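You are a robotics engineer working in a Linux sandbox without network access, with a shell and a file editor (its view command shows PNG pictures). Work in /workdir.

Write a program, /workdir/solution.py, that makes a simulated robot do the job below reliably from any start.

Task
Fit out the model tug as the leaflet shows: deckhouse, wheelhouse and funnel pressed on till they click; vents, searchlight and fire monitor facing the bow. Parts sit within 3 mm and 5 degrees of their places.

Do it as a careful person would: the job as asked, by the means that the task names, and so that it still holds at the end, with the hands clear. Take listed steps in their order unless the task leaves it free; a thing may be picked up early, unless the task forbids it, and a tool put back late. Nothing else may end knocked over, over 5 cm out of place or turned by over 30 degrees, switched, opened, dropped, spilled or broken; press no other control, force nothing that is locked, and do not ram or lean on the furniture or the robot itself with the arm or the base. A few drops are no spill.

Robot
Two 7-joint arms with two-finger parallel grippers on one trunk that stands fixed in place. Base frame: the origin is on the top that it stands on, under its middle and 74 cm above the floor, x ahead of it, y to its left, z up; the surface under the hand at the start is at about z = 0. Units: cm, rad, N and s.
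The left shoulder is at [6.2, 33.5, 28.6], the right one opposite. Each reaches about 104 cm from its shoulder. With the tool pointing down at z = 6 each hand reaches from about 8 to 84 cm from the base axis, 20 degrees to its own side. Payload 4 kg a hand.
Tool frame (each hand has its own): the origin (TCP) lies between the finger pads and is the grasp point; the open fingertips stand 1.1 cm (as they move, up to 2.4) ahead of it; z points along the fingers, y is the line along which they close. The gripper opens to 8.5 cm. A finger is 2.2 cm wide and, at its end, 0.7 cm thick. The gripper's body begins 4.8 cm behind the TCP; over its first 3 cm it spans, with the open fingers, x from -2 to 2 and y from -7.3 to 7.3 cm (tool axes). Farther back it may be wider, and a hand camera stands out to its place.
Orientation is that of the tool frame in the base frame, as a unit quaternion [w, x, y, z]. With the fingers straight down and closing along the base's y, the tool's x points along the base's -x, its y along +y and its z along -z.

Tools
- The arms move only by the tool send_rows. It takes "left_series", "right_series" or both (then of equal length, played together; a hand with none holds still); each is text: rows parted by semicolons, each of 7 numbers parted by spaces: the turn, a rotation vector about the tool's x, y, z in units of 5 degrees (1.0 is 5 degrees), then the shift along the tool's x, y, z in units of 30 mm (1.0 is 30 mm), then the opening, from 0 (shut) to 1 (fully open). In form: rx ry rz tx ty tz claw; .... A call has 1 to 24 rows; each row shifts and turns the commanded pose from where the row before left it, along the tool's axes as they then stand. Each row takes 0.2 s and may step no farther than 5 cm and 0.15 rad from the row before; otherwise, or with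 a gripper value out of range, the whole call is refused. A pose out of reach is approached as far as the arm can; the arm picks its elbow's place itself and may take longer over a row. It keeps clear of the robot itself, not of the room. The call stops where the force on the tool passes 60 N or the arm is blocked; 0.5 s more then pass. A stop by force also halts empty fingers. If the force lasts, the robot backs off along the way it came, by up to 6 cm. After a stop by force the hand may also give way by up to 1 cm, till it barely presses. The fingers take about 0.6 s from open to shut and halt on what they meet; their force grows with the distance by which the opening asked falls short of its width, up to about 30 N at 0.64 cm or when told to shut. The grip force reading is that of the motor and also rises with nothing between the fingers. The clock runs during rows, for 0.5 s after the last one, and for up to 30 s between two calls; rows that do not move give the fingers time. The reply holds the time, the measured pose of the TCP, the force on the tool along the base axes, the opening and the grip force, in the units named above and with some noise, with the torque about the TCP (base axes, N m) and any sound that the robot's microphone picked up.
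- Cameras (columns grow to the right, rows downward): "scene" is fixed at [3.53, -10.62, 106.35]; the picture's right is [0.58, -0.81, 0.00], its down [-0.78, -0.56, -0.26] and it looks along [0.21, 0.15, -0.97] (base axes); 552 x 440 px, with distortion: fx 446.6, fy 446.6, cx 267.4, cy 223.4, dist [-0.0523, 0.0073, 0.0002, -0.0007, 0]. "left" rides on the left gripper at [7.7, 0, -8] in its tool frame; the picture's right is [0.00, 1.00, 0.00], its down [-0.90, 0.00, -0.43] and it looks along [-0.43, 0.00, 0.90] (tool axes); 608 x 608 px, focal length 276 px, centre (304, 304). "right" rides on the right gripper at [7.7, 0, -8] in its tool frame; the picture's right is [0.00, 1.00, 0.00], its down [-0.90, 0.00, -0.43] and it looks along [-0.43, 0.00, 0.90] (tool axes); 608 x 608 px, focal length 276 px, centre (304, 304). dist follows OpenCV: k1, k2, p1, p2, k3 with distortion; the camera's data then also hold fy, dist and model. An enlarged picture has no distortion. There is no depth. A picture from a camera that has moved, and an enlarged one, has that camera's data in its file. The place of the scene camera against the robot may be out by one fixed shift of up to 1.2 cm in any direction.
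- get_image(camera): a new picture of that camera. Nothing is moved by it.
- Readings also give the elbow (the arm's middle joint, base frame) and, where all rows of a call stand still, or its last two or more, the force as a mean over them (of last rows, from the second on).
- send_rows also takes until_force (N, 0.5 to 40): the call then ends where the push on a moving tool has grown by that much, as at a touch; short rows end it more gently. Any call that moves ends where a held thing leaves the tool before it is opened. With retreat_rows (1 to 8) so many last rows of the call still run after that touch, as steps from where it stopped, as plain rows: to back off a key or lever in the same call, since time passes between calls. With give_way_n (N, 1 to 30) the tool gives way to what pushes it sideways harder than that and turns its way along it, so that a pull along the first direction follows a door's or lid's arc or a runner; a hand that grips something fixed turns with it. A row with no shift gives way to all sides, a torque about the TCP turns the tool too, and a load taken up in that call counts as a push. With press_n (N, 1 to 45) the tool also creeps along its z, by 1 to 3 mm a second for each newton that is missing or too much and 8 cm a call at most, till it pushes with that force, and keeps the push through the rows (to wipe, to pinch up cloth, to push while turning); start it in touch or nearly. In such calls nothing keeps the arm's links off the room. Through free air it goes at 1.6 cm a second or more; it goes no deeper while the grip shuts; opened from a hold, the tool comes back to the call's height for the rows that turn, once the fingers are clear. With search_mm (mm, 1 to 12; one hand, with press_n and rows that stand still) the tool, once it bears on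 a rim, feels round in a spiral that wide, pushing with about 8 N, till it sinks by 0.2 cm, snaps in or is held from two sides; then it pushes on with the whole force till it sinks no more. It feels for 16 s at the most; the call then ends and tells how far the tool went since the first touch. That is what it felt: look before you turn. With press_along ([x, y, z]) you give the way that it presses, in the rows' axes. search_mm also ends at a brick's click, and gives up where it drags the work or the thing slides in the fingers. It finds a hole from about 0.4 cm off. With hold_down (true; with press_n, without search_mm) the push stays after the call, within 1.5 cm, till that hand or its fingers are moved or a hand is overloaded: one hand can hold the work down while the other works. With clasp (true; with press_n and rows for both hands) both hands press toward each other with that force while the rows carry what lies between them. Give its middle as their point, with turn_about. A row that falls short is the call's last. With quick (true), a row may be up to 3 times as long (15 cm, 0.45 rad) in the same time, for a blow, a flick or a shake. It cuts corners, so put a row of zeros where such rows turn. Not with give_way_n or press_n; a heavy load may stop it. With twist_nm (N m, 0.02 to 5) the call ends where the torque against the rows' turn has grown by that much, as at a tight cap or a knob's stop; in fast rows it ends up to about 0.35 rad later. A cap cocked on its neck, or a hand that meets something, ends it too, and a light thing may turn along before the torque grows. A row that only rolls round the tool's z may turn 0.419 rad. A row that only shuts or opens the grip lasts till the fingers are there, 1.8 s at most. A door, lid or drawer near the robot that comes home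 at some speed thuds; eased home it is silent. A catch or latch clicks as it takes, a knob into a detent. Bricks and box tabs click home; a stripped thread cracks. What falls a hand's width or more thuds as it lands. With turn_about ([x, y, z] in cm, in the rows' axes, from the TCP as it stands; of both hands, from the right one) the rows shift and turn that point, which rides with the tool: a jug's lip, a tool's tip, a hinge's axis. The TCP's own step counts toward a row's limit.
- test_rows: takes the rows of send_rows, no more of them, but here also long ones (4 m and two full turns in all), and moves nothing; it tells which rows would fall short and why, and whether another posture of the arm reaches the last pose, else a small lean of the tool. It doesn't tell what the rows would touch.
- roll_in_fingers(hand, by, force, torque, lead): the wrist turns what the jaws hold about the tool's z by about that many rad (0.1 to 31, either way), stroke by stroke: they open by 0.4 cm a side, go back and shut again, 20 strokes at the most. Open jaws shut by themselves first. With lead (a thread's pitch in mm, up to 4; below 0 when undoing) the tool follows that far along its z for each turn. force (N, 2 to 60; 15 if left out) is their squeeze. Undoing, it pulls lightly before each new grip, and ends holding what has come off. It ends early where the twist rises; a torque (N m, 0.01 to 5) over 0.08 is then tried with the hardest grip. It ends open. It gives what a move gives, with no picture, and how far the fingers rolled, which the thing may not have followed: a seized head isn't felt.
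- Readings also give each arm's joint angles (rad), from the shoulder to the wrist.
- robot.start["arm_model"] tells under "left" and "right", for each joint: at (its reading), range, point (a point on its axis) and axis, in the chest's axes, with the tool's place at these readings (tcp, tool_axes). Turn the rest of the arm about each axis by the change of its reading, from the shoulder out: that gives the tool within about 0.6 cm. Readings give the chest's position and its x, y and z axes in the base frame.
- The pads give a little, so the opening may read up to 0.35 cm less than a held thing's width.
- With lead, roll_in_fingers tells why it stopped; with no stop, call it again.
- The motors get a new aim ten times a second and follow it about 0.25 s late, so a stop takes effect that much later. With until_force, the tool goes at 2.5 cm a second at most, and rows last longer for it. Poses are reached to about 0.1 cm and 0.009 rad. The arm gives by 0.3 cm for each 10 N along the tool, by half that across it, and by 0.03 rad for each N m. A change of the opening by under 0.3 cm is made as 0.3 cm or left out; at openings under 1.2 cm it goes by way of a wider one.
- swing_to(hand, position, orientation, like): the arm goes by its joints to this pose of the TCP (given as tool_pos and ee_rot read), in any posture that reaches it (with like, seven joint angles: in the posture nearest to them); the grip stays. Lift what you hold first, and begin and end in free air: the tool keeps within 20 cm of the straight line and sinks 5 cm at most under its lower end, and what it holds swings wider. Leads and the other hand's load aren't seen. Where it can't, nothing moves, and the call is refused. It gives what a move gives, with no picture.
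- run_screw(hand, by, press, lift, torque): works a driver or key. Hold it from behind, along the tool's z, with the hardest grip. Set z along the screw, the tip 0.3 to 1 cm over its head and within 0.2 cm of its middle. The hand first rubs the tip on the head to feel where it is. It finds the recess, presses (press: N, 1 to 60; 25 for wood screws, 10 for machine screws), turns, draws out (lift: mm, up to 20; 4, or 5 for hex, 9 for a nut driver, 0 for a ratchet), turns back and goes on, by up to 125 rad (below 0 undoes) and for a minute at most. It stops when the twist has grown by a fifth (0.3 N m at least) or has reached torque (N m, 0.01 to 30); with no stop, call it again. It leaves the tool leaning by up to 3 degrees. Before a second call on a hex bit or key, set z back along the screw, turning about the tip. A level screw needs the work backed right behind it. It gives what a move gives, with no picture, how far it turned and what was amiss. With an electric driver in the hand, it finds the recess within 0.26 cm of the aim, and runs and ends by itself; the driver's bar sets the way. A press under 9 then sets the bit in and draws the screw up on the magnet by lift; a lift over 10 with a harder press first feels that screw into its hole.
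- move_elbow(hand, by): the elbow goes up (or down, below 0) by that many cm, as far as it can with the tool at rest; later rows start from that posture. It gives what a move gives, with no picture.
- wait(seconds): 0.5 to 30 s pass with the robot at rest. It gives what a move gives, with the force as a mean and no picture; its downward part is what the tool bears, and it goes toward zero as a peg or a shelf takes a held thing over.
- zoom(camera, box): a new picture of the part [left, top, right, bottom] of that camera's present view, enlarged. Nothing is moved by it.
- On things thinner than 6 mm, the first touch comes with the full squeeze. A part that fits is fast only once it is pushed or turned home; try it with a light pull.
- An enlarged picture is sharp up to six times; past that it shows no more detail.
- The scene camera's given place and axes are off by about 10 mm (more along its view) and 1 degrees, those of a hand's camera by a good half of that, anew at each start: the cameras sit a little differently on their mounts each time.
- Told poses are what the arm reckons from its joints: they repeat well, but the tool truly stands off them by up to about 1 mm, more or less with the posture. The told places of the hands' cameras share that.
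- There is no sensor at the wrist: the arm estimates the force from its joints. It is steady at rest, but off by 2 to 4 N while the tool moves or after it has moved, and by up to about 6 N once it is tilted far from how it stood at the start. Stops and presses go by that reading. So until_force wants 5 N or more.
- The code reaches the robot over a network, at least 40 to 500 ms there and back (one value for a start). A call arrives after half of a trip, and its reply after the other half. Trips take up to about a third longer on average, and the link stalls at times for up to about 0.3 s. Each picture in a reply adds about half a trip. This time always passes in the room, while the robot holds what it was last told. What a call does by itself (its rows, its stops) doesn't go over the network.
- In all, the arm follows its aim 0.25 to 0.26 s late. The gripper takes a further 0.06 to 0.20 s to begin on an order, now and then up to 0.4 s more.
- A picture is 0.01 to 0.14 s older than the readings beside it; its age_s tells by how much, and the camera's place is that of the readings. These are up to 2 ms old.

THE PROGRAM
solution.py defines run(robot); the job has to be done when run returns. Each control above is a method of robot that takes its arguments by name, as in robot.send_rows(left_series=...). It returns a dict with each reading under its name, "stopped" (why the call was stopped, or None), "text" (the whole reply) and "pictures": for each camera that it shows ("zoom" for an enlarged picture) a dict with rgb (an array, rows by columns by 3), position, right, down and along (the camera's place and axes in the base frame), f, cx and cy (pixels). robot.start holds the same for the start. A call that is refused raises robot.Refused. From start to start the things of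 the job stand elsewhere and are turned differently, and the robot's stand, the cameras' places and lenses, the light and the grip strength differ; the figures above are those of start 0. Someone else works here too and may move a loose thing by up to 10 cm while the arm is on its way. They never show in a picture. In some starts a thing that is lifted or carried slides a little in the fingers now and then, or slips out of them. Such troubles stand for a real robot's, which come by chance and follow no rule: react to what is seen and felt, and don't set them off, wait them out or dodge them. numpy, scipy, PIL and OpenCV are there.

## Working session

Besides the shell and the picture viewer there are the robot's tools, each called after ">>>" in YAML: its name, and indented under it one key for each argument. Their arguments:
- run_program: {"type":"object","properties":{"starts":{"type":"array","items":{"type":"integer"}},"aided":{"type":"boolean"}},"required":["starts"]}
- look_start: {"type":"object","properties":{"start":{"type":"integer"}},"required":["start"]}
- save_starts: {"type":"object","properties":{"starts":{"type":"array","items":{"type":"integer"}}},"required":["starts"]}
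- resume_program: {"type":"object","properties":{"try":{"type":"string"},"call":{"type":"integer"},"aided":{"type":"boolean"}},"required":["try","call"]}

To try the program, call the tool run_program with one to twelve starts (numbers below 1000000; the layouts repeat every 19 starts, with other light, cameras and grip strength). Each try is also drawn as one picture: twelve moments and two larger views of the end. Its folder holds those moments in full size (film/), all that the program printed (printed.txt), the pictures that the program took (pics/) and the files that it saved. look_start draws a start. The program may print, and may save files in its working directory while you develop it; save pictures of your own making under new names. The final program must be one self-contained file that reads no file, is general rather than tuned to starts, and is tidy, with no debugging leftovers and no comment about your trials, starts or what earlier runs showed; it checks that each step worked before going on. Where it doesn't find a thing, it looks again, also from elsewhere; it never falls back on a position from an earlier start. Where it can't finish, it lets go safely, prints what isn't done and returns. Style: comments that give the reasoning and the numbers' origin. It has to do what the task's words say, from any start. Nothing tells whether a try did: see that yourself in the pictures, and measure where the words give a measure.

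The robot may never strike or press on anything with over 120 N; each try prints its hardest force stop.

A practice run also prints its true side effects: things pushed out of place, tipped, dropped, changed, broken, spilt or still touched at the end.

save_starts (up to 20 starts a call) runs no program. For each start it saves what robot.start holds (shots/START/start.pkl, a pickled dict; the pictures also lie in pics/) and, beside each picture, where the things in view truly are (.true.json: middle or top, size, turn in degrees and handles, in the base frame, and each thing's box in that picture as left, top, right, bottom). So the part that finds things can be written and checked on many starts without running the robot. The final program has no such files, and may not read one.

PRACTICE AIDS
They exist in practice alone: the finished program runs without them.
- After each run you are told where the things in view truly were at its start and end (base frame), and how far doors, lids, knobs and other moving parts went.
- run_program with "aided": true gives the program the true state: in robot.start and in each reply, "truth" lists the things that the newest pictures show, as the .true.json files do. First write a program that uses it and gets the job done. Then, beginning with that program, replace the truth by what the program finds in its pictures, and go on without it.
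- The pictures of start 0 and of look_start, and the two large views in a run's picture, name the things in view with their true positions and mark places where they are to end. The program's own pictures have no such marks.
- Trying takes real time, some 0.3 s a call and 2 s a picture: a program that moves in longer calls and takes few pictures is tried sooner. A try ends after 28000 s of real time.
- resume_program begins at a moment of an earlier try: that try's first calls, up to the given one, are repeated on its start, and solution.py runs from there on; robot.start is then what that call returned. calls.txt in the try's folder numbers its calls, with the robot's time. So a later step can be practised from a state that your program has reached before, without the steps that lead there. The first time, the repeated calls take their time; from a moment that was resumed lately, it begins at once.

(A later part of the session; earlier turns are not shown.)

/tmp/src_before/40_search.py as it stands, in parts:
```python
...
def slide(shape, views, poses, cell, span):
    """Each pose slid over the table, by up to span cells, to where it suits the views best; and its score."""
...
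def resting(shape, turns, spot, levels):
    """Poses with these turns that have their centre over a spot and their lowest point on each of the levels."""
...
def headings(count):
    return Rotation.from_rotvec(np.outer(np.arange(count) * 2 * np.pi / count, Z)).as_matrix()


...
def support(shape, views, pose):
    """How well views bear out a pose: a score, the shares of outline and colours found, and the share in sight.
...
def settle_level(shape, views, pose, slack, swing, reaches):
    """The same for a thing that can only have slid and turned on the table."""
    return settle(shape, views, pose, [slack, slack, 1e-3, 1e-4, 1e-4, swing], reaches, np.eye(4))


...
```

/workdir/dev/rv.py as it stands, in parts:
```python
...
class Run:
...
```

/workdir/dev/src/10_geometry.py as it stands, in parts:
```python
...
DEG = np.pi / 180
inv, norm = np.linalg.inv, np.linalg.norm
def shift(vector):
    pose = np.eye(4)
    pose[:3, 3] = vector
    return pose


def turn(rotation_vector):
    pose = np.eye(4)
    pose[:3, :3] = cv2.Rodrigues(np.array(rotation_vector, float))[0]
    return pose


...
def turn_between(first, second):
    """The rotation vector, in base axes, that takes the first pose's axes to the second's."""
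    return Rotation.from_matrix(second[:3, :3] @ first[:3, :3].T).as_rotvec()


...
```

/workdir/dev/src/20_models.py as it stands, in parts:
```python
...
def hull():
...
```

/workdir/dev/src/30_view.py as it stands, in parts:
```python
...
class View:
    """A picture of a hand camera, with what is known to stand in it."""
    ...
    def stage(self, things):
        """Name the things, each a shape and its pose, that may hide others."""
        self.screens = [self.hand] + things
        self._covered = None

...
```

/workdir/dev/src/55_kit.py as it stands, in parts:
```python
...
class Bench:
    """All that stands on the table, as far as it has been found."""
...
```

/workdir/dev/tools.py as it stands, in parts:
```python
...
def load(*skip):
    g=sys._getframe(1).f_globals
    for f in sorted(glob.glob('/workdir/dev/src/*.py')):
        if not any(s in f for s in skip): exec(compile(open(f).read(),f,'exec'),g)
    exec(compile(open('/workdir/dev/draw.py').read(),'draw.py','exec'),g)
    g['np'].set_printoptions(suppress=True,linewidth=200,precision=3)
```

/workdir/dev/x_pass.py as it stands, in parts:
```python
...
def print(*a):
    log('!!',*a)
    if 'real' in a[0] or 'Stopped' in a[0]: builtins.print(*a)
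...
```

```bash
cd /workdir/dev && export OMP_NUM_THREADS=1 && cat rv.py sv.py && python3 - <<'E'
import pickle,numpy as np
np.set_printoptions(suppress=True,precision=2,linewidth=200)
R=pickle.load(open('../runs/029_start304/rec.pkl','rb'))
for r in R:
    if r['kind']=='view':
        h=r['things'].get('hull'); b=r['things'].get('right board'); E=np.linalg.inv(r['told'])@r['camera']
        print(r['n'],r['by'],r['pose'][:3,3],h if h is None else (h[:3,3],round(np.degrees(np.arctan2(h[1,0],h[0,0])))),b if b is None else b[:3,3],E[:3,3])
E
cat src/40_search.py
```

```text
import glob,pickle,sys,os
exec('\n'.join(open(f).read() for f in sorted(glob.glob('/workdir/dev/src/*.py'))))
exec(open('/workdir/dev/draw.py').read())
from mont import montage
np.set_printoptions(suppress=True,linewidth=220,precision=2)
class Run:
    def __init__(s,d):
        s.d=d if '/' in d else '/workdir/runs/'+d; s.R=pickle.load(open(s.d+'/rec.pkl','rb'))
        s.V={r['n']:r for r in s.R if r['kind']=='view'}; s.F=[r for r in s.R if r['kind']=='fit']
    def view(s,n):
        r=s.V[n]; T=r['told']
        v=View(dict(rgb=cv2.imread(f'{s.d}/v{n:03d}.jpg')[...,::-1],f=r['f'],cx=r['centre'][0]+.5,cy=r['centre'][1]+.5,along=T[:3,2],down=T[:3,1],position=T[:3,3]),np.clip(r['w'],0,8.5))
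        if not os.environ.get('NORGB'): v.rgb=cv2.imread(f'{s.d}/v{n:03d}.jpg')[...,::-1].astype('f4')
        v.camera=r['camera']; v.n=n; return v
from tools import *
load()
def data(k): return pickle.load(open(f'/workdir/data/survey{k}.pkl','rb'))
def tr(D,n): return [t for t in D['truth'] if n in t['name']]
def tpose(t): return shift([*t['centre'][:2],0])@turn(Z*t['yaw']*DEG)
def views(D,side,tags,E=np.eye(4)):
    out=[]
    px=np.vstack([s['rgb'][::8,::8].reshape(-1,3) for s in D['S'] if s['side']==side and s['tag']=='survey']).astype('f4'); m=px.mean(1); ok=(m>np.median(m))&(np.ptp(px,axis=1)<.22*m)
    white=np.median(px[ok]/m[ok,None],0)
    for s in D['S']:
        if s['side']==side and s['tag'] in tags:
            v=View(dict(s,rgb=s['rgb']/white),s['w']); v.camera=v.told@E; out.append(v)
    return out
N=dict(deckhouse='white deckhouse',windlass='windlass',winch='winch',lifeboat='lifeboat',flagstaff='flagstaff',vent='vent',funnel='funnel',wheelhouse='brown wheel',roof='roof',monitor='monitor',searchlight='searchlight',mast='mast')
s,l=hull(); H=Shape(s,l,.15); s,l=leaflet(); LF=Shape(s,l,.6); s,l=basket(); BK=Shape(s,l,.6)
BD={'left':Shape(board([(0,.2),(6.2,.2),(6.6,-6.3)]),spacing=.3),'right':Shape(board([(-6.2,0),(0,0),(6.2,0)]),spacing=.3)}
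0 survey [ 32.05 -29.29  35.96] None None [-0.  0.  0.]
1 survey [ 32.26 -21.99  36.02] None None [0. 0. 0.]
2 survey [ 31.95 -21.71  36.03] None None [0. 0. 0.]
3 survey [ 29.63 -23.33  36.02] None None [0. 0. 0.]
4 circle_ship [11.76 18.34 19.94] (array([ 9.83, 19.95,  0.  ]), 70) [ 29.75 -29.94   0.  ] [0.47 0.07 0.29]
5 survey [ 31.84 -29.41  34.46] (array([ 9.83, 19.95,  0.  ]), 70) [ 29.75 -29.94   0.  ] [0.47 0.07 0.29]
6 survey [ 30.87 -20.74  34.47] (array([ 9.83, 19.95,  0.  ]), 70) [ 29.75 -29.94   0.  ] [0.47 0.07 0.29]
7 survey [ 29.2  -21.54  34.49] (array([ 9.83, 19.95,  0.  ]), 70) [ 29.75 -29.94   0.  ] [0.47 0.07 0.29]
8 survey [ 27.72 -24.61  34.5 ] (array([ 9.83, 19.95,  0.  ]), 70) [ 29.75 -29.94   0.  ] [0.47 0.07 0.29]
9 survey [ 31.62 -29.74  33.03] (array([41.32, -1.9 ,  0.  ]), -57) [ 29.75 -29.94   0.  ] [0.42 0.07 0.29]
10 survey [ 29.77 -19.38  32.99] (array([41.32, -1.9 ,  0.  ]), -57) [ 29.75 -29.94   0.  ] [0.42 0.07 0.29]
11 survey [ 26.37 -21.23  32.98] (array([41.32, -1.9 ,  0.  ]), -57) [ 29.75 -29.94   0.  ] [0.42 0.07 0.29]
12 survey [ 25.65 -25.82  33.  ] (array([41.32, -1.9 ,  0.  ]), -57) [ 29.75 -29.94   0.  ] [0.42 0.07 0.29]
# ---------------------------------------------------------------- finding things
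# Views are redrawn as a camera at the same place would see them looking straight down. In such a
# chart a thing that slides over the table keeps its look, so one template serves for many places.

EDGE_WAYS = 8
Evidence = namedtuple("Evidence", "score outline colours shown")


def from_above(rays, tangents):
    """For rays from the camera: how far they run per cm down, and which way their tangents lie in a chart."""
    runs = rays[..., :2] / np.maximum(-rays[..., 2:], 0.2 * norm(rays, axis=-1, keepdims=True))
    along = tangents[..., :2] + runs * tangents[..., 2:]
    return runs, np.arctan2(along[..., 1], along[..., 0]) / np.pi * EDGE_WAYS


def chart(view, corner, size, step, colours):
    """Layers, from 0 to 1, for edges of each direction and for some colours; and which cells are not covered.

    The cell (i, j) is where rays run by (corner + (i, j)) * step per cm down.
    """
    axes = view.camera[:3, :3]
    pixels, along, strengths = view.edges
    runs, ways = from_above((pixels - view.centre) / view.f @ axes.T[:2] + axes.T[2], along @ axes.T[:2])
    cells = np.round(runs / step).astype(int) - corner
    inside = ((cells >= 0) & (cells < size)).all(1) & (view.covered()[pixels[:, 1], pixels[:, 0]] == 0)
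    cells, ways, strengths = cells[inside], ways[inside], strengths[inside]
    layers = np.zeros((EDGE_WAYS + len(colours), *size), np.float32)
    for way in np.round(ways) + [[-1], [0], [1]]:
        np.maximum.at(layers, (way.astype(int) % EDGE_WAYS, *cells.T), strengths * np.clip(1.5 - abs(way - ways), 0, 1))

    rays = np.pad((grid(range(3 * size[0]), range(3 * size[1])) / 3 - 1 / 3 + corner) * step, ((0, 0), (0, 1)), constant_values=-1)
    pixels = view.pixels(10 * rays @ axes).reshape(3 * size[0], 3 * size[1], 2)
    for layer, agreement in zip(layers[EDGE_WAYS:], view.has_colour(pixels, colours[:, None, None])):
        layer[:] = cv2.dilate(agreement, None)[1::3, 1::3]
    return layers, sample(view.covered(), pixels[1::3, 1::3]) == 0


def slide(shape, views, poses, cell, span):
    """Each pose slid over the table, by up to span cells, to where it suits the views best; and its score."""
    turns, centres = poses[:, :3, :3].astype(np.float32), poses[:, :3, :3] @ shape.centre + poses[:, :3, 3]
    colours = np.unique(shape.skin_colours[shape.skin_colours >= 0])
    scores = 0
    for view in views:
        eye = view.camera[:3, 3]
        templates = shape.templates[(((eye - centres)[:, None] @ turns)[:, 0] @ VIEWPOINTS.T).argmax(1)]
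        rays = templates[..., :3] @ turns.swapaxes(1, 2) + (poses[:, None, :3, 3] - eye).astype(np.float32)
        runs, ways = from_above(rays, templates[..., 3:6] @ turns.swapaxes(1, 2))
        layer = np.where(templates[..., 6] < 0, np.round(ways).astype(int) % EDGE_WAYS,
                         EDGE_WAYS + np.searchsorted(colours, templates[..., 6]))
        step = cell / np.average(-rays[..., 2], weights=templates[..., 7])
        cells = np.round(runs / step).astype(int).reshape(-1, 2).T
        corner = cells.min(1)
        layers, free = chart(view, corner - span, cells.max(1) - corner + 2 * span + 1, step, colours)
        layers = np.array([np.maximum(one, 0.55 * cv2.dilate(one, None)) for one in layers])
        # What is found all around is no evidence: edges in a clutter, or white on a grey table.
        layers[:EDGE_WAYS] -= 0.25 + 0.4 * layers[:EDGE_WAYS].mean(0)
        layers[EDGE_WAYS:] -= np.maximum(layers[EDGE_WAYS:].mean((1, 2), keepdims=True), 0.6)
        windows = sliding_window_view(layers * free, (2 * span + 1,) * 2, axis=(1, 2))
        used, columns = np.unique(np.ravel_multi_index((layer.ravel(), *(cells - corner[:, None])), windows.shape[:3]),
                                  return_inverse=True)
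        weights = csr_matrix((templates[..., 7].ravel(), columns, np.arange(len(poses) + 1) * layer.shape[1]))
        scores = scores + weights @ windows[np.unravel_index(used, windows.shape[:3])].reshape(len(used), -1)
    poses = poses.copy()
    poses[:, :2, 3] += cell * grid(*[range(-span, span + 1)] * 2)[scores.argmax(1)]
    return poses, scores.max(1) / len(views)


def likely_spots(shape, views, middle, reach, count):
    """The places within a reach of the middle where the views show most edges and most of the shape's colours."""
    cell = 0.4
    span = int(reach / cell)
    colours, shares = np.unique(shape.skin_colours[shape.skin_colours >= 0], return_counts=True)
    blur, evidence = 0.45 * shape.radius / cell, 0
    for view in views:
        eye = view.camera[:3, 3]
        layers, free = chart(view, np.round((middle - eye)[:2] / cell).astype(int) - span, [2 * span + 1] * 2,
                             cell / (eye - middle)[2], colours)
        near = np.array([cv2.GaussianBlur(one * free, (0, 0), blur) for one in layers])
        around = np.array([cv2.GaussianBlur(one, (0, 0), 2 * blur) for one in layers[EDGE_WAYS:]])
        # A part has edges of all directions, where a board's side has one; and its colours stand out.
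        evidence += np.sqrt(np.median(near[:EDGE_WAYS], axis=0)
                            + 0.4 * np.average((near[EDGE_WAYS:] - around).clip(0), axis=0, weights=shares))
    places = middle + np.pad(cell * grid(*[range(-span, span + 1)] * 2), ((0, 0), (0, 1)))
    evidence, spots = evidence.ravel(), []
    for _ in range(count):
        spots.append(places[evidence.argmax()])
        evidence[norm(places - spots[-1], axis=1) < 0.6 * shape.radius + 1.3] = -1
    return spots


def resting(shape, turns, spot, levels):
    """Poses with these turns that have their centre over a spot and their lowest point on each of the levels."""
    poses = np.tile(np.eye(4), (len(levels), len(turns), 1, 1))
    poses[..., :3, :3] = turns
    poses[..., :2, 3] = spot[:2] - (turns @ shape.centre)[:, :2]
    poses[..., 2, 3] = np.array(levels)[:, None] - (turns[:, 2] @ shape.corners.T).min(1)
    return poses.reshape(-1, 4, 4)


def distinct(shape, poses, scores, apart, count):
    """The best poses, leaving out those whose points lie within a distance of a better one's."""
    marks = (shape.centre + 0.7 * shape.radius * np.eye(3)) @ poses[:, :3, :3].swapaxes(1, 2) + poses[:, None, :3, 3]
    scores, best = scores.copy(), []
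    while len(best) < count and scores.max() > -9:
        best.append(scores.argmax())
        scores[norm(marks - marks[best[-1]], axis=2).max(1) < apart] = -9
    return poses[best]


def headings(count):
    return Rotation.from_rotvec(np.outer(np.arange(count) * 2 * np.pi / count, Z)).as_matrix()


ANY_TURN = np.vstack([headings(16) @ tip_onto(up, Z)[:3, :3] for up in [Z, *directions(70)]])
SMALL_TURNS = np.vstack([np.zeros(3), directions(14)])


def over_ground(shape, poses, ground):
    """How far a shape floats in each of some poses; below 0 it has sunk in.

    ground lists the things, each with the level of its top, that it may lie on besides the table.
    """
    points = shape.corners[::len(shape.corners) // 24 + 1] @ poses[:, :3, :3].swapaxes(1, 2) + poses[:, None, :3, 3]
    gaps = points[..., 2].min(1)
    for thing, _ in ground:
        distances = thing.shape.distance(apply(inv(thing.pose), points.reshape(-1, 3)))
        gaps = np.minimum(gaps, distances.reshape(len(poses), -1).min(1))
    return gaps


def search(shape, views, spots, ground, count):
    """The likeliest few poses of a loose part that lies anyhow near one of the spots, from coarse to fine."""
    levels = sorted({0, *(level for _, level in ground)})

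    def attempt(poses, cell, span):
        poses, scores = slide(shape, views, poses, cell, span)
        return poses, scores - 0.3 * np.maximum(np.abs(over_ground(shape, poses, ground)) - cell - 0.2, 0)

    coarse = [attempt(resting(shape, ANY_TURN, spot, levels), shape.radius / 8, 7) for spot in spots]
    coarse.sort(key=lambda found: -found[1].max())
    fine = []
    for poses, scores in coarse[:3]:
        cell = shape.radius / 8
        if scores.max() > coarse[0][1].max() - 0.2:
            for swing, kept in ((0.2, 40), (0.12, 24), (0.07, 12)):
                best = distinct(shape, poses, scores, max(2 * cell, 0.2 * shape.radius), kept)
                cell = max(0.6 * cell, 0.06)
                turns = Rotation.from_rotvec(swing * SMALL_TURNS).as_matrix()
                poses, scores = attempt(np.vstack([resting(shape, turns @ pose[:3, :3], apply(pose, shape.centre), levels)
                                                   for pose in best]), cell, 2)
            fine.append((poses, scores))
    return distinct(shape, *map(np.concatenate, zip(*fine)), 0.4 * shape.radius, count)


def search_upright(shape, views, spot):
    """The likeliest pose, each way round, of a big thing that stands on the table within 15 cm of a spot."""
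    level = [shape.corners[:, 2].min()]
    coarse, coarse_scores = slide(shape, views, resting(shape, headings(120), spot, level), 0.9, 17)
    alike = coarse[:, :3, 0] @ coarse[coarse_scores.argmax(), :3, 0]
    found = []
    for chosen in (alike > -0.9, alike <= -0.9):
        poses, scores = coarse[chosen], coarse_scores[chosen]
        for cell, swing, kept in ((0.55, 1.5 * DEG, 16), (0.35, 0.8 * DEG, 6)):
            turns = Rotation.from_rotvec(np.outer(swing * np.arange(-2, 3), Z)).as_matrix()
            poses = np.vstack([resting(shape, turns @ pose[:3, :3], apply(pose, shape.centre), level)
                               for pose in distinct(shape, poses, scores, 5 * cell, kept)])
            poses, scores = slide(shape, views, poses, cell, 5)
        found.append(poses[scores.argmax()])
    return found


def support(shape, views, pose):
    """How well views bear out a pose: a score, the shares of outline and colours found, and the share in sight.

    Any straight edge suits one side of a part, so the outline's best side in each view is left out.
    """
    lengths, areas, in_sight = np.full(2, 1e-9), np.full(2, 1e-9), 0
    for view in views:
        match = EdgeMatch(shape, view, inv(view.camera) @ pose, 0.15)
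        in_sight += match.share / len(views)
        if match.length:
            found = np.minimum(match.pull(np.zeros(len(match.points)), max(0.05 * match.scale, 1.3))[1], 1)
            outward = match.normals * np.sign(((match.origins - match.origins.mean(0)) * match.normals).sum(1, keepdims=True))
            sides = outward @ outward.T > np.cos(25 * DEG)
            rest = ~sides[(sides @ found).argmax()]
            lengths += match.length * np.array([(found * rest).mean(), rest.mean()])
        points, colours, area = shape.face(apply(inv(pose), view.camera[:3, 3]), 300)
        shown = view.shows(apply(pose, points), shape)
        if shown.any():
            agreement = view.has_colour(view.project(apply(pose, points[shown]))[None], colours[shown])
            areas += area * shown.mean() * np.array([agreement.mean(), 1])
    score = (lengths @ [1, -0.2] + areas @ [1, -0.95] * 2) / len(views)
    return Evidence(score, lengths[0] / (lengths[1] + 1e-3), areas[0] / (areas[1] + 1e-3), in_sight)


def convincing(evidence, outline=0.45):
    """From near by, a thing in its true pose shows over half of its outline and colours; a chance match a third."""
    return evidence.outline > outline and evidence.colours > 0.35


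def likeliest(shape, views, poses):
    return max(((pose, support(shape, views, pose)) for pose in poses), key=lambda pair: pair[1],
               default=(None, Evidence(0, 0, 0, 0)))


def settle(shape, views, pose, spread, reaches, axes=None):
    """The pose near a given one in which a shape's outline lies on the views' edges.

    The spread is along the shape's own axes or those of another pose.
    """
    pivot = frame(*(pose if axes is None else axes)[:3, :3].T, apply(pose, shape.centre))
    within = inv(pivot) @ pose

    def place(x):
        return [inv(view.camera) @ nudged(pivot, x) @ within for view in views]

    return nudged(pivot, fit([(shape, view) for view in views], place, spread, reaches)) @ within


def settle_level(shape, views, pose, slack, swing, reaches):
    """The same for a thing that can only have slid and turned on the table."""
    return settle(shape, views, pose, [slack, slack, 1e-3, 1e-4, 1e-4, swing], reaches, np.eye(4))


def calibrate(views, things, guess, reaches):
    """How a hand's camera sits on its mount, from views of things that stand flat on the table; and their poses.

    The arm's told poses are a little off too: the hand may lean in all views, and each has a hair of its own.
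    """
    def unpack(x):
        moves, hairs = x[8:8 + 3 * len(things)].reshape(-1, 3), x[8 + 3 * len(things):].reshape(-1, 2)
        error, lean = nudged(guess, x), turn((*x[6:8], 0))
        poses = [pose @ shift((a, b, 0)) @ turn(Z * c) for (_, pose), (a, b, c) in zip(things, moves)]
        cameras = [about(view.hand[1][:3, 3], lean) @ view.told @ error @ shift((*hair, 0)) for view, hair in zip(views, hairs)]
        return error, poses, cameras

    def place(x):
        _, poses, cameras = unpack(x)
        return [inv(camera) @ pose for camera in cameras for pose in poses]

    spread = [0.8, 0.8, 1] + [DEG] * 3 + [0.3 * DEG] * 2 + [0.5, 0.5, 2 * DEG] * len(things) + [0.04] * 2 * len(views)
    error, poses, cameras = unpack(fit([(shape, view) for view in views for shape, _ in things], place, spread, reaches, 600))
    for view, camera in zip(views, cameras):
        view.camera = camera
    return error, poses
```

```bash
cd /workdir/dev && export OMP_NUM_THREADS=1 && cat mont.py draw.py && python3 - <<'E'
import cv2,numpy as np
ims=[cv2.imread(f'../runs/029_start304/v{n:03d}.jpg') for n in range(4)]
print([i.shape for i in ims])
ims=[cv2.resize(i,(760,int(760*i.shape[0]/i.shape[1])),interpolation=cv2.INTER_AREA) for i in ims]
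h=max(i.shape[0] for i in ims); ims=[np.pad(i,((0,h-i.shape[0]),(0,0),(0,0))) for i in ims]
cv2.imwrite('/tmp/a.png',np.vstack([np.hstack(ims[:2]),np.hstack(ims[2:])]))
E
```

```text
import cv2,numpy as np,pickle,sys
def montage(ims,cols,size=None,out='/tmp/a.png',labels=None):
    ims=[np.ascontiguousarray(i) for i in ims]
    if size: ims=[cv2.resize(i,(size,size),interpolation=cv2.INTER_AREA if size<i.shape[0] else cv2.INTER_CUBIC) for i in ims]
    if labels:
        for i,l in zip(ims,labels): cv2.putText(i,str(l),(3,16),0,0.5,(255,0,255),1,cv2.LINE_AA)
    while len(ims)%cols: ims.append(ims[0]*0)
    cv2.imwrite(out,np.vstack([np.hstack(ims[i:i+cols]) for i in range(0,len(ims),cols)])[...,::-1])
def overlay(view,items,crop=True,size=400,n=500,gamma=0.8,pad=1.15):
    im=(255*(view.rgb/255)**gamma).astype('u1')
    if crop:
        s,T=items[0]; uv=view.project(apply(T,s.corners)); c=(uv.min(0)+uv.max(0))/2; h=(uv.max(0)-uv.min(0)).max()/2*pad+4
    else: c=np.array([303.5,303.5]); h=304
    k=-size/2/h; M=np.array([[k,0,size/2-k*c[0]],[0,k,size/2-k*c[1]]])
    im=cv2.warpAffine(im,M,(size,size),flags=cv2.INTER_CUBIC)
    for s,T in items:
        if not len(s.edges) or not n: continue
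        P=s.outline(apply(inv(T),view.camera[:3,3]),n)[0]; P=apply(T,P); P=P[view.shows(P,s)]
        for u in np.round(view.project(P)*k+M[:,2]).astype(int):
            if 0<=u[0]<size and 0<=u[1]<size: im[u[1],u[0]]=(0,255,255)
    return im
def rectify(view,T,u,v,o,ur,vr,size=470,step=0.5):
    sc=size/max(ur[1]-ur[0],vr[1]-vr[0])
    a=ur[0]+np.arange(size)/sc; b=vr[1]-np.arange(size)/sc
    P=np.array(o)+a[None,:,None]*np.array(u)+b[:,None,None]*np.array(v)
    im=cv2.remap(view.rgb,view.project(apply(T,P)).astype('f4'),None,cv2.INTER_CUBIC)
    im=(255*(im.clip(0,255)/255)**.7).astype('u1'); g=im.copy()
    for t in np.arange(np.ceil(ur[0]/step),a[-1]/step)*step: x=int(round((t-ur[0])*sc)); g[:,x:x+1]=(0,255,255)
    for t in np.arange(np.ceil(b[-1]/step),vr[1]/step)*step: y=int(round((vr[1]-t)*sc)); g[y:y+1]=(0,255,255)
    im=(im*.7+g*.3).astype('u1')
    for t in np.arange(np.ceil(ur[0]/step/2),a[-1]/step/2)*step*2: cv2.putText(im,f'{t:g}',(int((t-ur[0])*sc)+1,size-3),0,.4,(255,255,0),1,cv2.LINE_AA)
    for t in np.arange(np.ceil(b[-1]/step/2),vr[1]/step/2)*step*2: cv2.putText(im,f'{t:g}',(1,int((vr[1]-t)*sc)-1),0,.4,(255,255,0),1,cv2.LINE_AA)
    return im
[(1185, 1114, 3), (807, 1445, 3), (956, 1189, 3), (965, 1438, 3)]
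```

View /tmp/a.png

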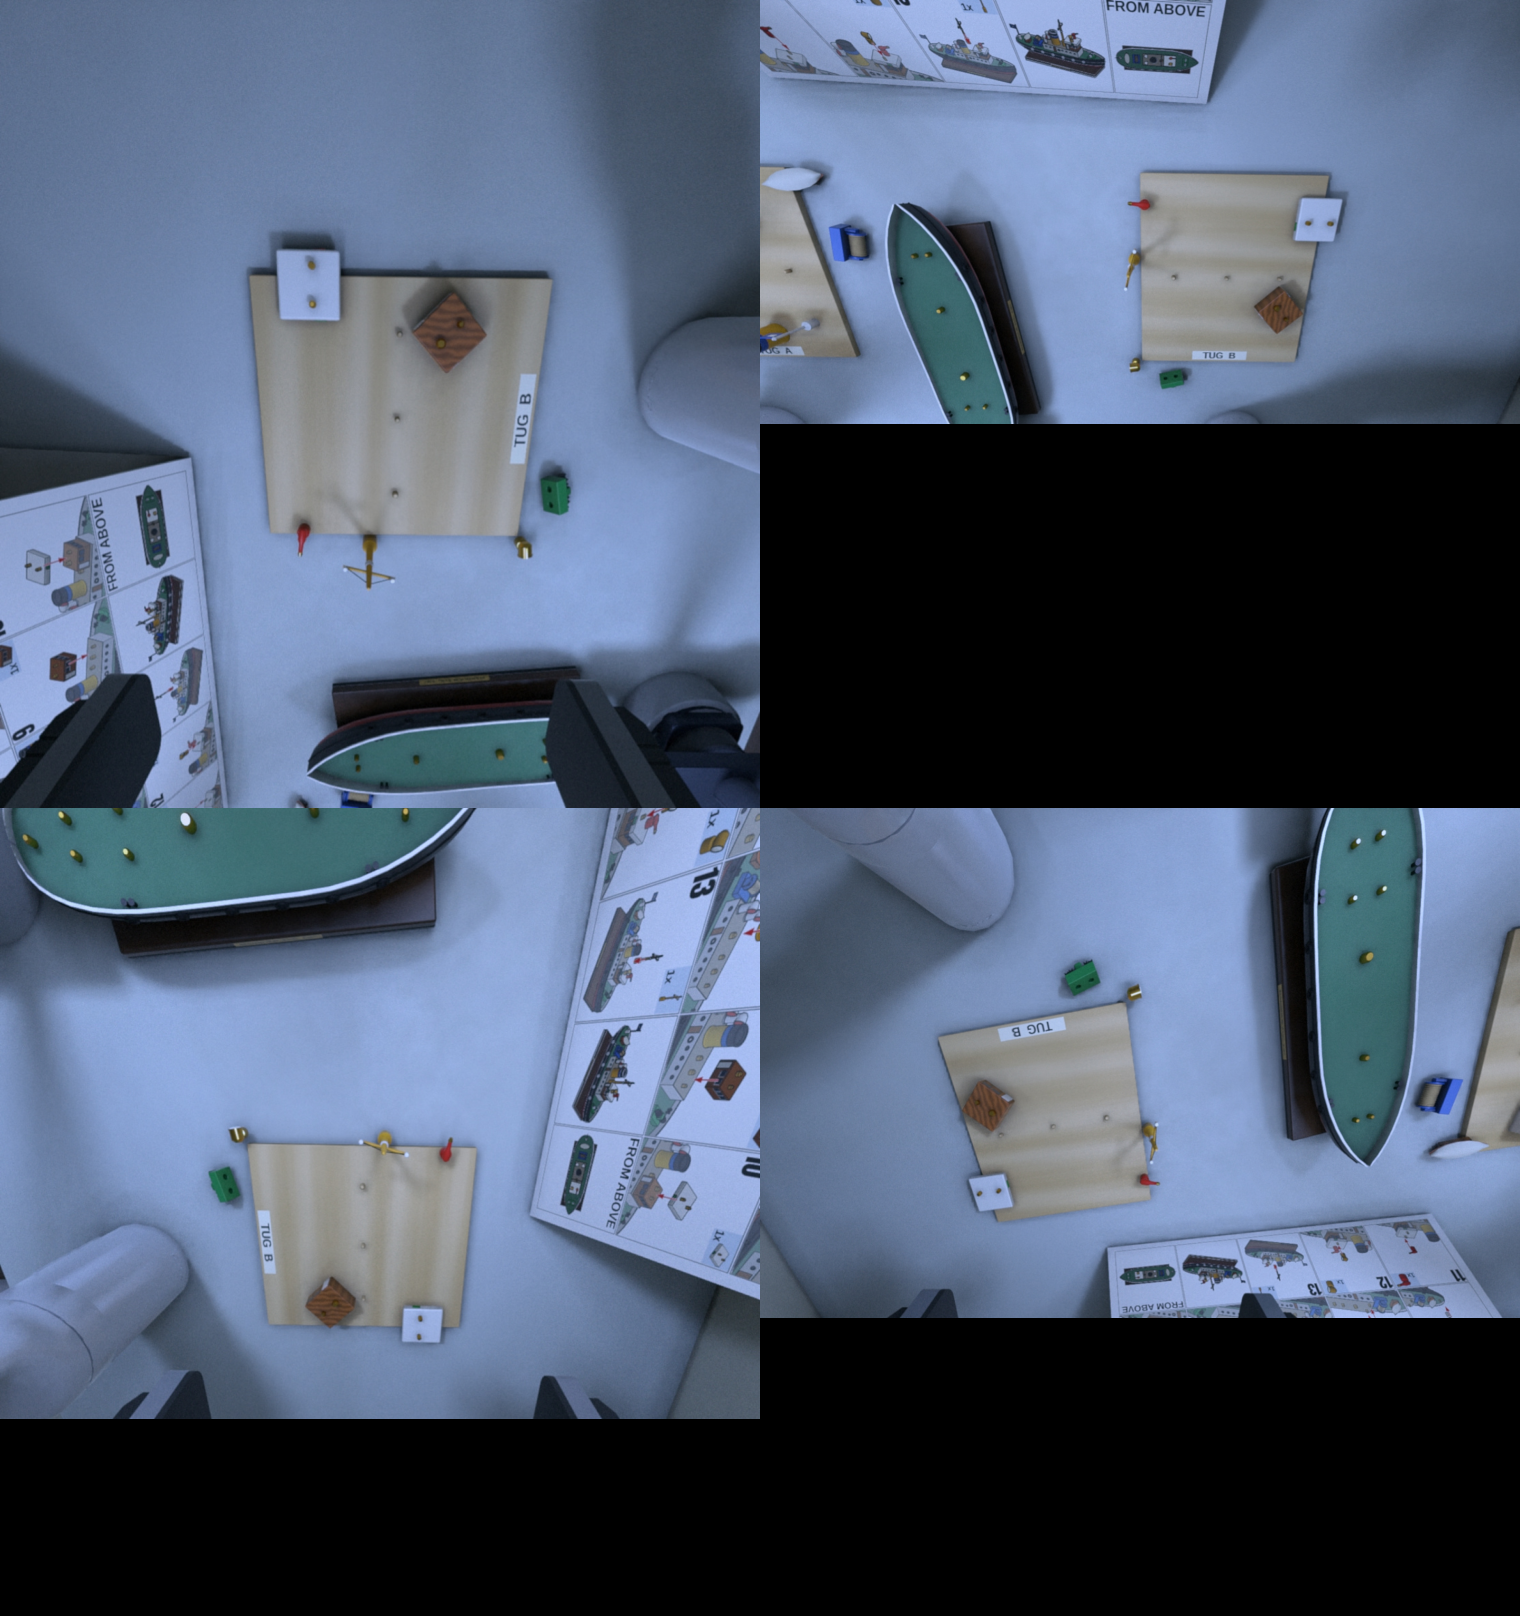

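```bash
cd /workdir/dev && export OMP_NUM_THREADS=1 && cat src/30_view.py && cat > h1.py <<'E'
from rv import *
R=Run('029_start304'); b=Bench()
E=inv(R.V[4]['told'])@R.V[4]['camera']; print(E[:3,3],turn_between(np.eye(4),E)/DEG)
def mk(n,white):
    r=R.V[n]; T=r['told']; rgb=cv2.imread(f'{R.d}/v{n:03d}.jpg')[...,::-1]/white
    v=View(dict(rgb=rgb,f=r['f'],cx=r['centre'][0]+.5,cy=r['centre'][1]+.5,along=T[:3,2],down=T[:3,1],position=T[:3,3]),8.5); v.camera=v.told@E; return v
im=cv2.imread(f'{R.d}/v000.jpg')[...,::-1].reshape(-1,3)[::50]+1.; w=np.median(im/im.mean(1,keepdims=True),0); print(w)
true=shift((22.8,.5,0))@turn(Z*6*DEG)
for white in (np.ones(3),w):
    V=[mk(n,white) for n in range(4)]; b.stage(V)
    print('true',support(b.hull.shape,V,settle_level(b.hull.shape,V,true,.5,2*DEG,[.8,.5,.3])))
    c,s=slide(b.hull.shape,V,resting(b.hull.shape,headings(120),np.array([28,0,0]),[0]),.9,17)
    for i in list(np.argsort(-s)[:3])+[2]: print('  ',i*3,c[i][:2,3],s[i])
E
python3 h1.py
```

```text
# ---------------------------------------------------------------- pictures

# Lightness and two colour differences. The latter weigh more, since shadows hardly change them.
OPPONENT = np.array([[0.33, 0.34, 0.33], [0.8, -0.8, 0], [0.35, 0.35, -0.7]], np.float32)
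STEPS = 64  # to a grey level: pictures are kept as short integers, to save memory
SHARPEST = 0.9  # the least blur, in pixels
FAINT = 0.045  # a step of this share of the lightness counts as half an edge; the cameras' grain is about 0.01


class View:
    """A picture of a hand camera, with what is known to stand in it."""

    def __init__(self, picture, opening):
        rgb = np.asarray(picture["rgb"], np.float32)
        self.size = np.array(rgb.shape[1::-1])
        self.lightness = np.percentile(rgb[::8, ::8].mean(2), 75)
        self._smooth = {SHARPEST: cv2.GaussianBlur(cv2.transform(rgb, OPPONENT * STEPS).astype(np.int16), (0, 0), SHARPEST)}
        self.f = picture["f"]
        # The told centre counts from the picture's corner, an array from its first pixel's middle.
        self.centre = np.array([picture["cx"], picture["cy"]]) - 0.5
        along = unit(np.array(picture["along"], float))
        right = unit(np.cross(picture["down"], along))
        self.told = frame(right, np.cross(along, right), along, picture["position"])
        self.camera = self.told
        self.hand = (gripper(round(opening, 1), whole=False), self.told @ inv(MOUNT))
        self.stage([])

    def stage(self, things):
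        """Name the things, each a shape and its pose, that may hide others."""
        self.screens = [self.hand] + things
        self._covered = None

    def covered(self):
        """A mask of the pixels that the staged things account for."""
        if self._covered is None:
            self._covered = np.zeros(self.size[::-1], np.uint8)
            for shape, pose in self.screens:
                for solid in shape.solids:
                    seen = apply(inv(self.camera) @ pose, solid)
                    if seen[:, 2].max() > 1:
                        cv2.fillConvexPoly(self._covered, cv2.convexHull(self.pixels(seen).astype(np.int32)), 1)
            self._covered[[0, -1]] = self._covered[:, [0, -1]] = 1
            self._covered = cv2.dilate(self._covered, np.ones((7, 7), np.uint8))
        return self._covered

    def pixels(self, points):
        """Columns and rows of points that are given in the camera's frame."""
        return self.centre + self.f * points[..., :2] / np.maximum(points[..., 2:], 0.5)

    def project(self, points):
        return self.pixels(apply(inv(self.camera), points))

    def shows(self, points, apart_from=None):
        """Which points of the base frame are in the picture and behind none of its screens."""
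        pixels = self.project(points)
        shown = ((pixels > 3) & (pixels < self.size - 4)).all(1)
        for shape, pose in self.screens:
            if shape is not apart_from and shown.any():
                back = inv(pose)
                shown[shown] = ~shape.hides(apply(back, points[shown]), apply(back, self.camera[:3, 3]), -0.06)
        return shown

    def sample(self, pixels, blur=SHARPEST):
        """The opponent channels at rows of pixels."""
        if blur not in self._smooth:
            self._smooth[blur] = cv2.GaussianBlur(self._smooth[SHARPEST], (0, 0), np.sqrt(blur ** 2 - SHARPEST ** 2))
        return sample(self._smooth[blur], pixels) / np.float32(STEPS)

    def slopes(self, pixels, first, second, blur):
        """The slopes along two directions, as the heights of steps that would cause them, and the lightness."""
        a, b, c, d = (self.sample(pixels + i * first + j * second, blur) for i, j in grid((0.9, -0.9), (0.9, -0.9)))
        scale = step_width(blur) / 3.6
        return scale * norm(a + b - c - d, axis=2), scale * norm(a - b + c - d, axis=2), (a + b + c + d)[..., 0] / 4

    @cached_property
    def edges(self):
        """The picture's edge pixels, their directions and their strengths from 0 to 1."""
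        smooth = self._smooth[SHARPEST]
        by_column, by_row = (cv2.Sobel(smooth, -1, *way, scale=step_width(SHARPEST) / STEPS) for way in ((1, 0), (0, 1)))
        rows, columns = np.nonzero(cv2.Canny(by_column, by_row, 30, 50, L2gradient=True))
        doubled = (((by_column[rows, columns] + 1j * by_row[rows, columns]) / 8) ** 2).sum(1)
        contrast = np.abs(doubled) / (FAINT * (smooth[rows, columns, 0] / STEPS + 20)) ** 2
        along = np.angle(-doubled) / 2
        return np.column_stack([columns, rows]), np.column_stack([np.cos(along), np.sin(along)]), contrast / (1 + contrast)

    def has_colour(self, pixels, colours):
        """How well, from 0 to 1, rows of pixels agree with colours."""
        light, redness, yellowness = np.moveaxis(self.sample(pixels) / np.float32(self.lightness), -1, 0)
        redness, yellowness, light = redness / 0.8 / (light + 0.1), yellowness / 0.7 / (light + 0.1), light + 0.01
        red, yellow, tolerance, darkest, lightest = np.moveaxis(np.array(list(COLOURS.values()), np.float32)[colours], -1, 0)
        off = ((redness - red) ** 2 + (yellowness - yellow) ** 2) / tolerance ** 2
        return 1 / (1 + off ** 3 + (darkest / light) ** 6 + (light / lightest) ** 6)


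def step_width(blur):
    """A step's height over its steepest slope, after a blur and the camera's own of about one pixel."""
    return float(np.hypot(blur, 1) * np.sqrt(2 * np.pi))


def sample(image, pixels):
    return cv2.remap(image, pixels.astype(np.float32), None, cv2.INTER_LINEAR, borderMode=cv2.BORDER_REPLICATE)


class EdgeMatch:
    """The edges that a picture has across a shape's outline, within a reach (cm) of it."""

    def __init__(self, shape, view, in_camera, reach, count=300):
        points, tangents, length = shape.outline(inv(in_camera)[:3, 3], count)
        shown = view.shows(apply(view.camera @ in_camera, points), shape)
        self.view, self.points = view, points[shown]
        self.share = shown.sum() / max(len(shown), 1)
        self.length = length * self.share
        if not self.length:
            return
        seen = apply(in_camera, self.points)
        self.origins = view.pixels(seen)
        along = unit(view.pixels(seen + 0.01 * tangents[shown] @ in_camera[:3, :3].T) - self.origins)
        self.normals = along[:, ::-1] * [1, -1]
        self.scale = view.f / max(np.median(seen[:, 2]), 1)  # pixels in a cm
        self.reach = max(reach * self.scale, 4)
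        blur = min((SHARPEST, 2, 3.5), key=lambda b: abs(b - self.reach / 12))
        steps = np.linspace(-self.reach, self.reach, 2 * int(np.clip(1.5 * self.reach / blur, 8, 30)) + 1)
        lines = self.origins[:, None] + steps[:, None] * self.normals[:, None]
        across, lengthwise, light = view.slopes(lines, self.normals[:, None], along[:, None], blur)
        before, here, after = across[:, :-2], across[:, 1:-1], across[:, 2:]
        # An edge counts where it runs the outline's way.
        contrast = (np.maximum(across ** 2 - 5 * lengthwise ** 2, 0) / (FAINT * (light + 20)) ** 2)[:, 1:-1]
        strength = contrast / (1 + contrast) * ((here > before) & (here >= after))
        strength *= np.sqrt(here / (across.max(1, keepdims=True) + 1e-6))
        places = steps[1:-1] + (steps[1] - steps[0]) * (after - before) / np.maximum(2 * (2 * here - before - after), 1e-6)
        best = np.argsort(-strength, axis=1)[:, :3]
        self.strengths = np.take_along_axis(strength, best, 1)
        self.places = np.take_along_axis(places, best, 1) * (self.strengths > 0)

    def offsets(self, in_camera):
        """How far, in pixels, the outline's points have gone along their normals in another pose."""
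        return ((self.view.pixels(apply(in_camera, self.points)) - self.origins) * self.normals).sum(1)

    def pull(self, offsets, width):
        """For each point: the way to the edges within about a width (pixels), and how much is there."""
        gaps = self.places - offsets[:, None]
        weights = self.strengths * np.exp(-0.5 * (gaps / width) ** 2)
        return (weights * gaps).sum(1) / (weights.sum(1) + 1e-9), weights.sum(1)


def fit(pairs, place, spread, reaches, count=300):
    """Find the numbers x that lay shapes' outlines on the pictures' edges.

    pairs lists (shape, view); place(x) gives each shape's pose in its view's camera; spread
    tells how far each number is expected to be from 0. The search narrows through reaches (cm).
    """
    spread = np.asarray(spread, float)
    x = np.zeros(len(spread))
    for reach in reaches:
        poses = place(x)
        tried = [place(x + 1e-4 * step) for step in np.eye(len(x))]
        matches = []
        for i, (shape, view) in enumerate(pairs):
            match = EdgeMatch(shape, view, poses[i], reach, count)
            if match.length:
                matches.append((match, np.column_stack([match.offsets(t[i]) for t in tried]) / 1e-4))
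        change = np.zeros(len(x))
        for narrowing in (0.6, 0.5, 0.4, 0.3, 0.25, 0.2):
            normal, right = np.diag(spread ** -2), -(x + change) / spread ** 2
            for match, slopes in matches:
                gaps, found = match.pull(slopes @ change, narrowing * match.reach)
                # Neighbouring points err together: a whole outline counts as 100 measurements.
                weights = found / (found + 0.3) * 100 / count / (narrowing * match.reach) ** 2
                normal = normal + slopes.T @ (slopes * weights[:, None])
                right = right + slopes.T @ (weights * gaps)
            change += np.linalg.solve(normal, right)
        x = x + change
    return x


[0.47 0.07 0.29] [ 0.1   0.08 -0.6 ]
[0.81 0.96 1.23]
true Evidence(score=np.float64(-183.4008711200567), outline=np.float64(0.6371529876142972), colours=np.float64(0.019983013324657947), shown=np.float64(0.7366467966798953))
   6 [23.53  0.9 ] 0.053309754
   3 [24.43  0.9 ] 0.033226445
   186 [20.77  0.9 ] 0.0289129
   6 [23.53  0.9 ] 0.053309754
true Evidence(score=np.float64(38.594662441864145), outline=np.float64(0.6519876131590905), colours=np.float64(0.9301656579938125), shown=np.float64(0.7366467966798953))
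   6 [23.53  0.9 ] 1.0801091
   3 [23.53  0.9 ] 1.0443841
   189 [21.67 -0.  ] 1.0184603
   6 [23.53  0.9 ] 1.0801091
```

>>> save_starts:
  starts: [304,900,901,902,903,904,905,906,907,908,909,910,911,912,913,914,915,916,917,918]

```text
shots/304: start.pkl, pics/000_scene.true.json, pics/000_right.true.json, pics/000_left.true.json
shots/900: start.pkl, pics/000_scene.true.json, pics/000_right.true.json, pics/000_left.true.json
shots/901: start.pkl, pics/000_scene.true.json, pics/000_right.true.json, pics/000_left.true.json
shots/902: start.pkl, pics/000_scene.true.json, pics/000_right.true.json, pics/000_left.true.json
shots/903: start.pkl, pics/000_scene.true.json, pics/000_right.true.json, pics/000_left.true.json
shots/904: start.pkl, pics/000_scene.true.json, pics/000_right.true.json, pics/000_left.true.json
shots/905: start.pkl, pics/000_scene.true.json, pics/000_right.true.json, pics/000_left.true.json
shots/906: start.pkl, pics/000_scene.true.json, pics/000_right.true.json, pics/000_left.true.json
shots/907: start.pkl, pics/000_scene.true.json, pics/000_right.true.json, pics/000_left.true.json
shots/908: start.pkl, pics/000_scene.true.json, pics/000_right.true.json, pics/000_left.true.json
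shots/909: start.pkl, pics/000_scene.true.json, pics/000_right.true.json, pics/000_left.true.json
shots/910: start.pkl, pics/000_scene.true.json, pics/000_right.true.json, pics/000_left.true.json
shots/911: start.pkl, pics/000_scene.true.json, pics/000_right.true.json, pics/000_left.true.json
shots/912: start.pkl, pics/000_scene.true.json, pics/000_right.true.json, pics/000_left.true.json
shots/913: start.pkl, pics/000_scene.true.json, pics/000_right.true.json, pics/000_left.true.json
shots/914: start.pkl, pics/000_scene.true.json, pics/000_right.true.json, pics/000_left.true.json
shots/915: start.pkl, pics/000_scene.true.json, pics/000_right.true.json, pics/000_left.true.json
shots/916: start.pkl, pics/000_scene.true.json, pics/000_right.true.json, pics/000_left.true.json
shots/917: start.pkl, pics/000_scene.true.json, pics/000_right.true.json, pics/000_left.true.json
shots/918: start.pkl, pics/000_scene.true.json, pics/000_right.true.json, pics/000_left.true.json
```

```bash
cd /workdir/dev && export OMP_NUM_THREADS=1 && ls ../shots | wc -l && cat > h2.py <<'E'
import glob,cv2,pickle,numpy as np
np.set_printoptions(suppress=True,precision=2,linewidth=200)
# residual cast in the survey views of all runs
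out=[]
for d in sorted(glob.glob('/workdir/runs/0[12]*_start*')):
    try: R=pickle.load(open(d+'/rec.pkl','rb'))
    except Exception: continue
    if not isinstance(R,list): continue
    for side in('right','left'):
        V=[r for r in R if r.get('kind')=='view' and r.get('side')==side and r.get('by')=='survey'][:4]
        if not V: continue
        try: im=np.vstack([cv2.imread(f"{d}/v{r['n']:03d}.jpg")[::8,::8,::-1].reshape(-1,3)+1. for r in V])
        except Exception: continue
        w=np.median(im/im.mean(1,keepdims=True),0); out.append((np.ptp(w),d[-12:],side,w))
print(len(out),np.percentile([o[0] for o in out],[50,80,90]))
for o in sorted(out,key=lambda o:-o[0])[:12]: print(*o[1:])
E
python3 h2.py
```

```text
43
148 [0.02 0.02 0.03]
029_start304 right [0.81 0.96 1.22]
022_start279 left [1.02 1.01 0.97]
025_start279 left [1.02 1.01 0.97]
024_start279 left [1.02 1.01 0.97]
029_start303 left [1.01 1.   0.98]
016_start223 left [1.01 1.   0.98]
023_start284 right [1.01 1.   0.98]
020_start260 right [1.01 1.   0.98]
023_start283 right [1.01 1.   0.98]
029_start303 right [1.01 1.01 0.98]
017_start213 right [1.01 1.   0.98]
022_start273 left [1.01 1.   0.98]
```

```bash
cd /workdir/dev && export OMP_NUM_THREADS=1 && cat > h3.py <<'E'
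import glob,cv2,pickle,numpy as np
np.set_printoptions(suppress=True,precision=2,linewidth=200)
out=[]
for f in sorted(glob.glob('/workdir/shots/*/start.pkl')):
    S=pickle.load(open(f,'rb'))
    for side in('right','left'):
        rgb=np.asarray(S['pictures'][side]['rgb'],np.float32)
        p=rgb[::4,::4].reshape(-1,3)+1; allp=p/p.mean(1,keepdims=True)
        p=p[p.mean(1)>=np.median(p.mean(1))]; p/=p.mean(1,keepdims=True)
        old=np.median(p[np.ptp(p,axis=1)<=max(.22,np.ptp(p,axis=1).min())],axis=0)
        med=np.median(allp,0)
        share=(np.linalg.norm(allp-med,axis=1)<.1).mean()
        near=np.linalg.norm(p-med,axis=1); new=np.median(p[near<=max(.12,near.min())],0)
        out.append((abs(new-old).max(),f.split('/')[3],side,old,med,new,round(share,2),round(float(np.ptp(new)),2),int(rgb.mean())))
for o in sorted(out,key=lambda o:-o[0])[:8]: print(*o[1:])
print('least share',sorted(o[6] for o in out)[:5],'largest cast',sorted(o[7] for o in out)[-12:],'light',sorted(o[8] for o in out)[::10])
E
python3 h3.py
```

```text
304 right [0.9 1.1 1. ] [0.74 1.05 1.21] [0.74 1.05 1.21] 0.72 0.48 128
900 left [1.1 1.  0.9] [1.14 1.   0.87] [1.11 1.   0.9 ] 0.7 0.21 120
916 left [1.04 1.01 0.94] [1.07 1.02 0.92] [1.05 1.01 0.94] 0.73 0.12 104
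18 left [1.04 1.02 0.94] [1.08 1.02 0.9 ] [1.05 1.02 0.94] 0.72 0.12 111
2 left [1.05 1.01 0.93] [1.08 1.02 0.9 ] [1.06 1.01 0.93] 0.74 0.14 111
901 right [1.09 1.   0.9 ] [1.12 1.   0.88] [1.1 1.  0.9] 0.8 0.2 128
10 left [1.05 1.01 0.95] [1.08 1.01 0.91] [1.05 1.01 0.94] 0.71 0.11 103
16 left [1.07 1.   0.93] [1.1 1.  0.9] [1.08 1.   0.92] 0.76 0.15 117
least share [np.float64(0.68), np.float64(0.7), np.float64(0.7), np.float64(0.7), np.float64(0.7)] largest cast [0.12, 0.12, 0.13, 0.13, 0.13, 0.14, 0.15, 0.16, 0.2, 0.2, 0.21, 0.48] light [91, 108, 111, 116, 119, 123, 125, 128, 140]
```

>>> save_starts:
  starts: [920,921,922,923,924,925,926,927,928,929,930,931,932,933,934,935,936,937,938,939]

```text
shots/920: start.pkl, pics/000_scene.true.json, pics/000_right.true.json, pics/000_left.true.json
shots/921: start.pkl, pics/000_scene.true.json, pics/000_right.true.json, pics/000_left.true.json
shots/922: start.pkl, pics/000_scene.true.json, pics/000_right.true.json, pics/000_left.true.json
shots/923: start.pkl, pics/000_scene.true.json, pics/000_right.true.json, pics/000_left.true.json
shots/924: start.pkl, pics/000_scene.true.json, pics/000_right.true.json, pics/000_left.true.json
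shots/925: start.pkl, pics/000_scene.true.json, pics/000_right.true.json, pics/000_left.true.json
shots/926: start.pkl, pics/000_scene.true.json, pics/000_right.true.json, pics/000_left.true.json
shots/927: start.pkl, pics/000_scene.true.json, pics/000_right.true.json, pics/000_left.true.json
shots/928: start.pkl, pics/000_scene.true.json, pics/000_right.true.json, pics/000_left.true.json
shots/929: start.pkl, pics/000_scene.true.json, pics/000_right.true.json, pics/000_left.true.json
shots/930: start.pkl, pics/000_scene.true.json, pics/000_right.true.json, pics/000_left.true.json
shots/931: start.pkl, pics/000_scene.true.json, pics/000_right.true.json, pics/000_left.true.json
shots/932: start.pkl, pics/000_scene.true.json, pics/000_right.true.json, pics/000_left.true.json
shots/933: start.pkl, pics/000_scene.true.json, pics/000_right.true.json, pics/000_left.true.json
shots/934: start.pkl, pics/000_scene.true.json, pics/000_right.true.json, pics/000_left.true.json
shots/935: start.pkl, pics/000_scene.true.json, pics/000_right.true.json, pics/000_left.true.json
shots/936: start.pkl, pics/000_scene.true.json, pics/000_right.true.json, pics/000_left.true.json
shots/937: start.pkl, pics/000_scene.true.json, pics/000_right.true.json, pics/000_left.true.json
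shots/938: start.pkl, pics/000_scene.true.json, pics/000_right.true.json, pics/000_left.true.json
shots/939: start.pkl, pics/000_scene.true.json, pics/000_right.true.json, pics/000_left.true.json
```

>>> save_starts:
  starts: [940,941,942,943,944,945,946,947,948,949,950,951,952,953,954,955,956,957,958,959]

```text
shots/940: start.pkl, pics/000_scene.true.json, pics/000_right.true.json, pics/000_left.true.json
shots/941: start.pkl, pics/000_scene.true.json, pics/000_right.true.json, pics/000_left.true.json
shots/942: start.pkl, pics/000_scene.true.json, pics/000_right.true.json, pics/000_left.true.json
shots/943: start.pkl, pics/000_scene.true.json, pics/000_right.true.json, pics/000_left.true.json
shots/944: start.pkl, pics/000_scene.true.json, pics/000_right.true.json, pics/000_left.true.json
shots/945: start.pkl, pics/000_scene.true.json, pics/000_right.true.json, pics/000_left.true.json
shots/946: start.pkl, pics/000_scene.true.json, pics/000_right.true.json, pics/000_left.true.json
shots/947: start.pkl, pics/000_scene.true.json, pics/000_right.true.json, pics/000_left.true.json
shots/948: start.pkl, pics/000_scene.true.json, pics/000_right.true.json, pics/000_left.true.json
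shots/949: start.pkl, pics/000_scene.true.json, pics/000_right.true.json, pics/000_left.true.json
shots/950: start.pkl, pics/000_scene.true.json, pics/000_right.true.json, pics/000_left.true.json
shots/951: start.pkl, pics/000_scene.true.json, pics/000_right.true.json, pics/000_left.true.json
shots/952: start.pkl, pics/000_scene.true.json, pics/000_right.true.json, pics/000_left.true.json
shots/953: start.pkl, pics/000_scene.true.json, pics/000_right.true.json, pics/000_left.true.json
shots/954: start.pkl, pics/000_scene.true.json, pics/000_right.true.json, pics/000_left.true.json
shots/955: start.pkl, pics/000_scene.true.json, pics/000_right.true.json, pics/000_left.true.json
shots/956: start.pkl, pics/000_scene.true.json, pics/000_right.true.json, pics/000_left.true.json
shots/957: start.pkl, pics/000_scene.true.json, pics/000_right.true.json, pics/000_left.true.json
shots/958: start.pkl, pics/000_scene.true.json, pics/000_right.true.json, pics/000_left.true.json
shots/959: start.pkl, pics/000_scene.true.json, pics/000_right.true.json, pics/000_left.true.json
```

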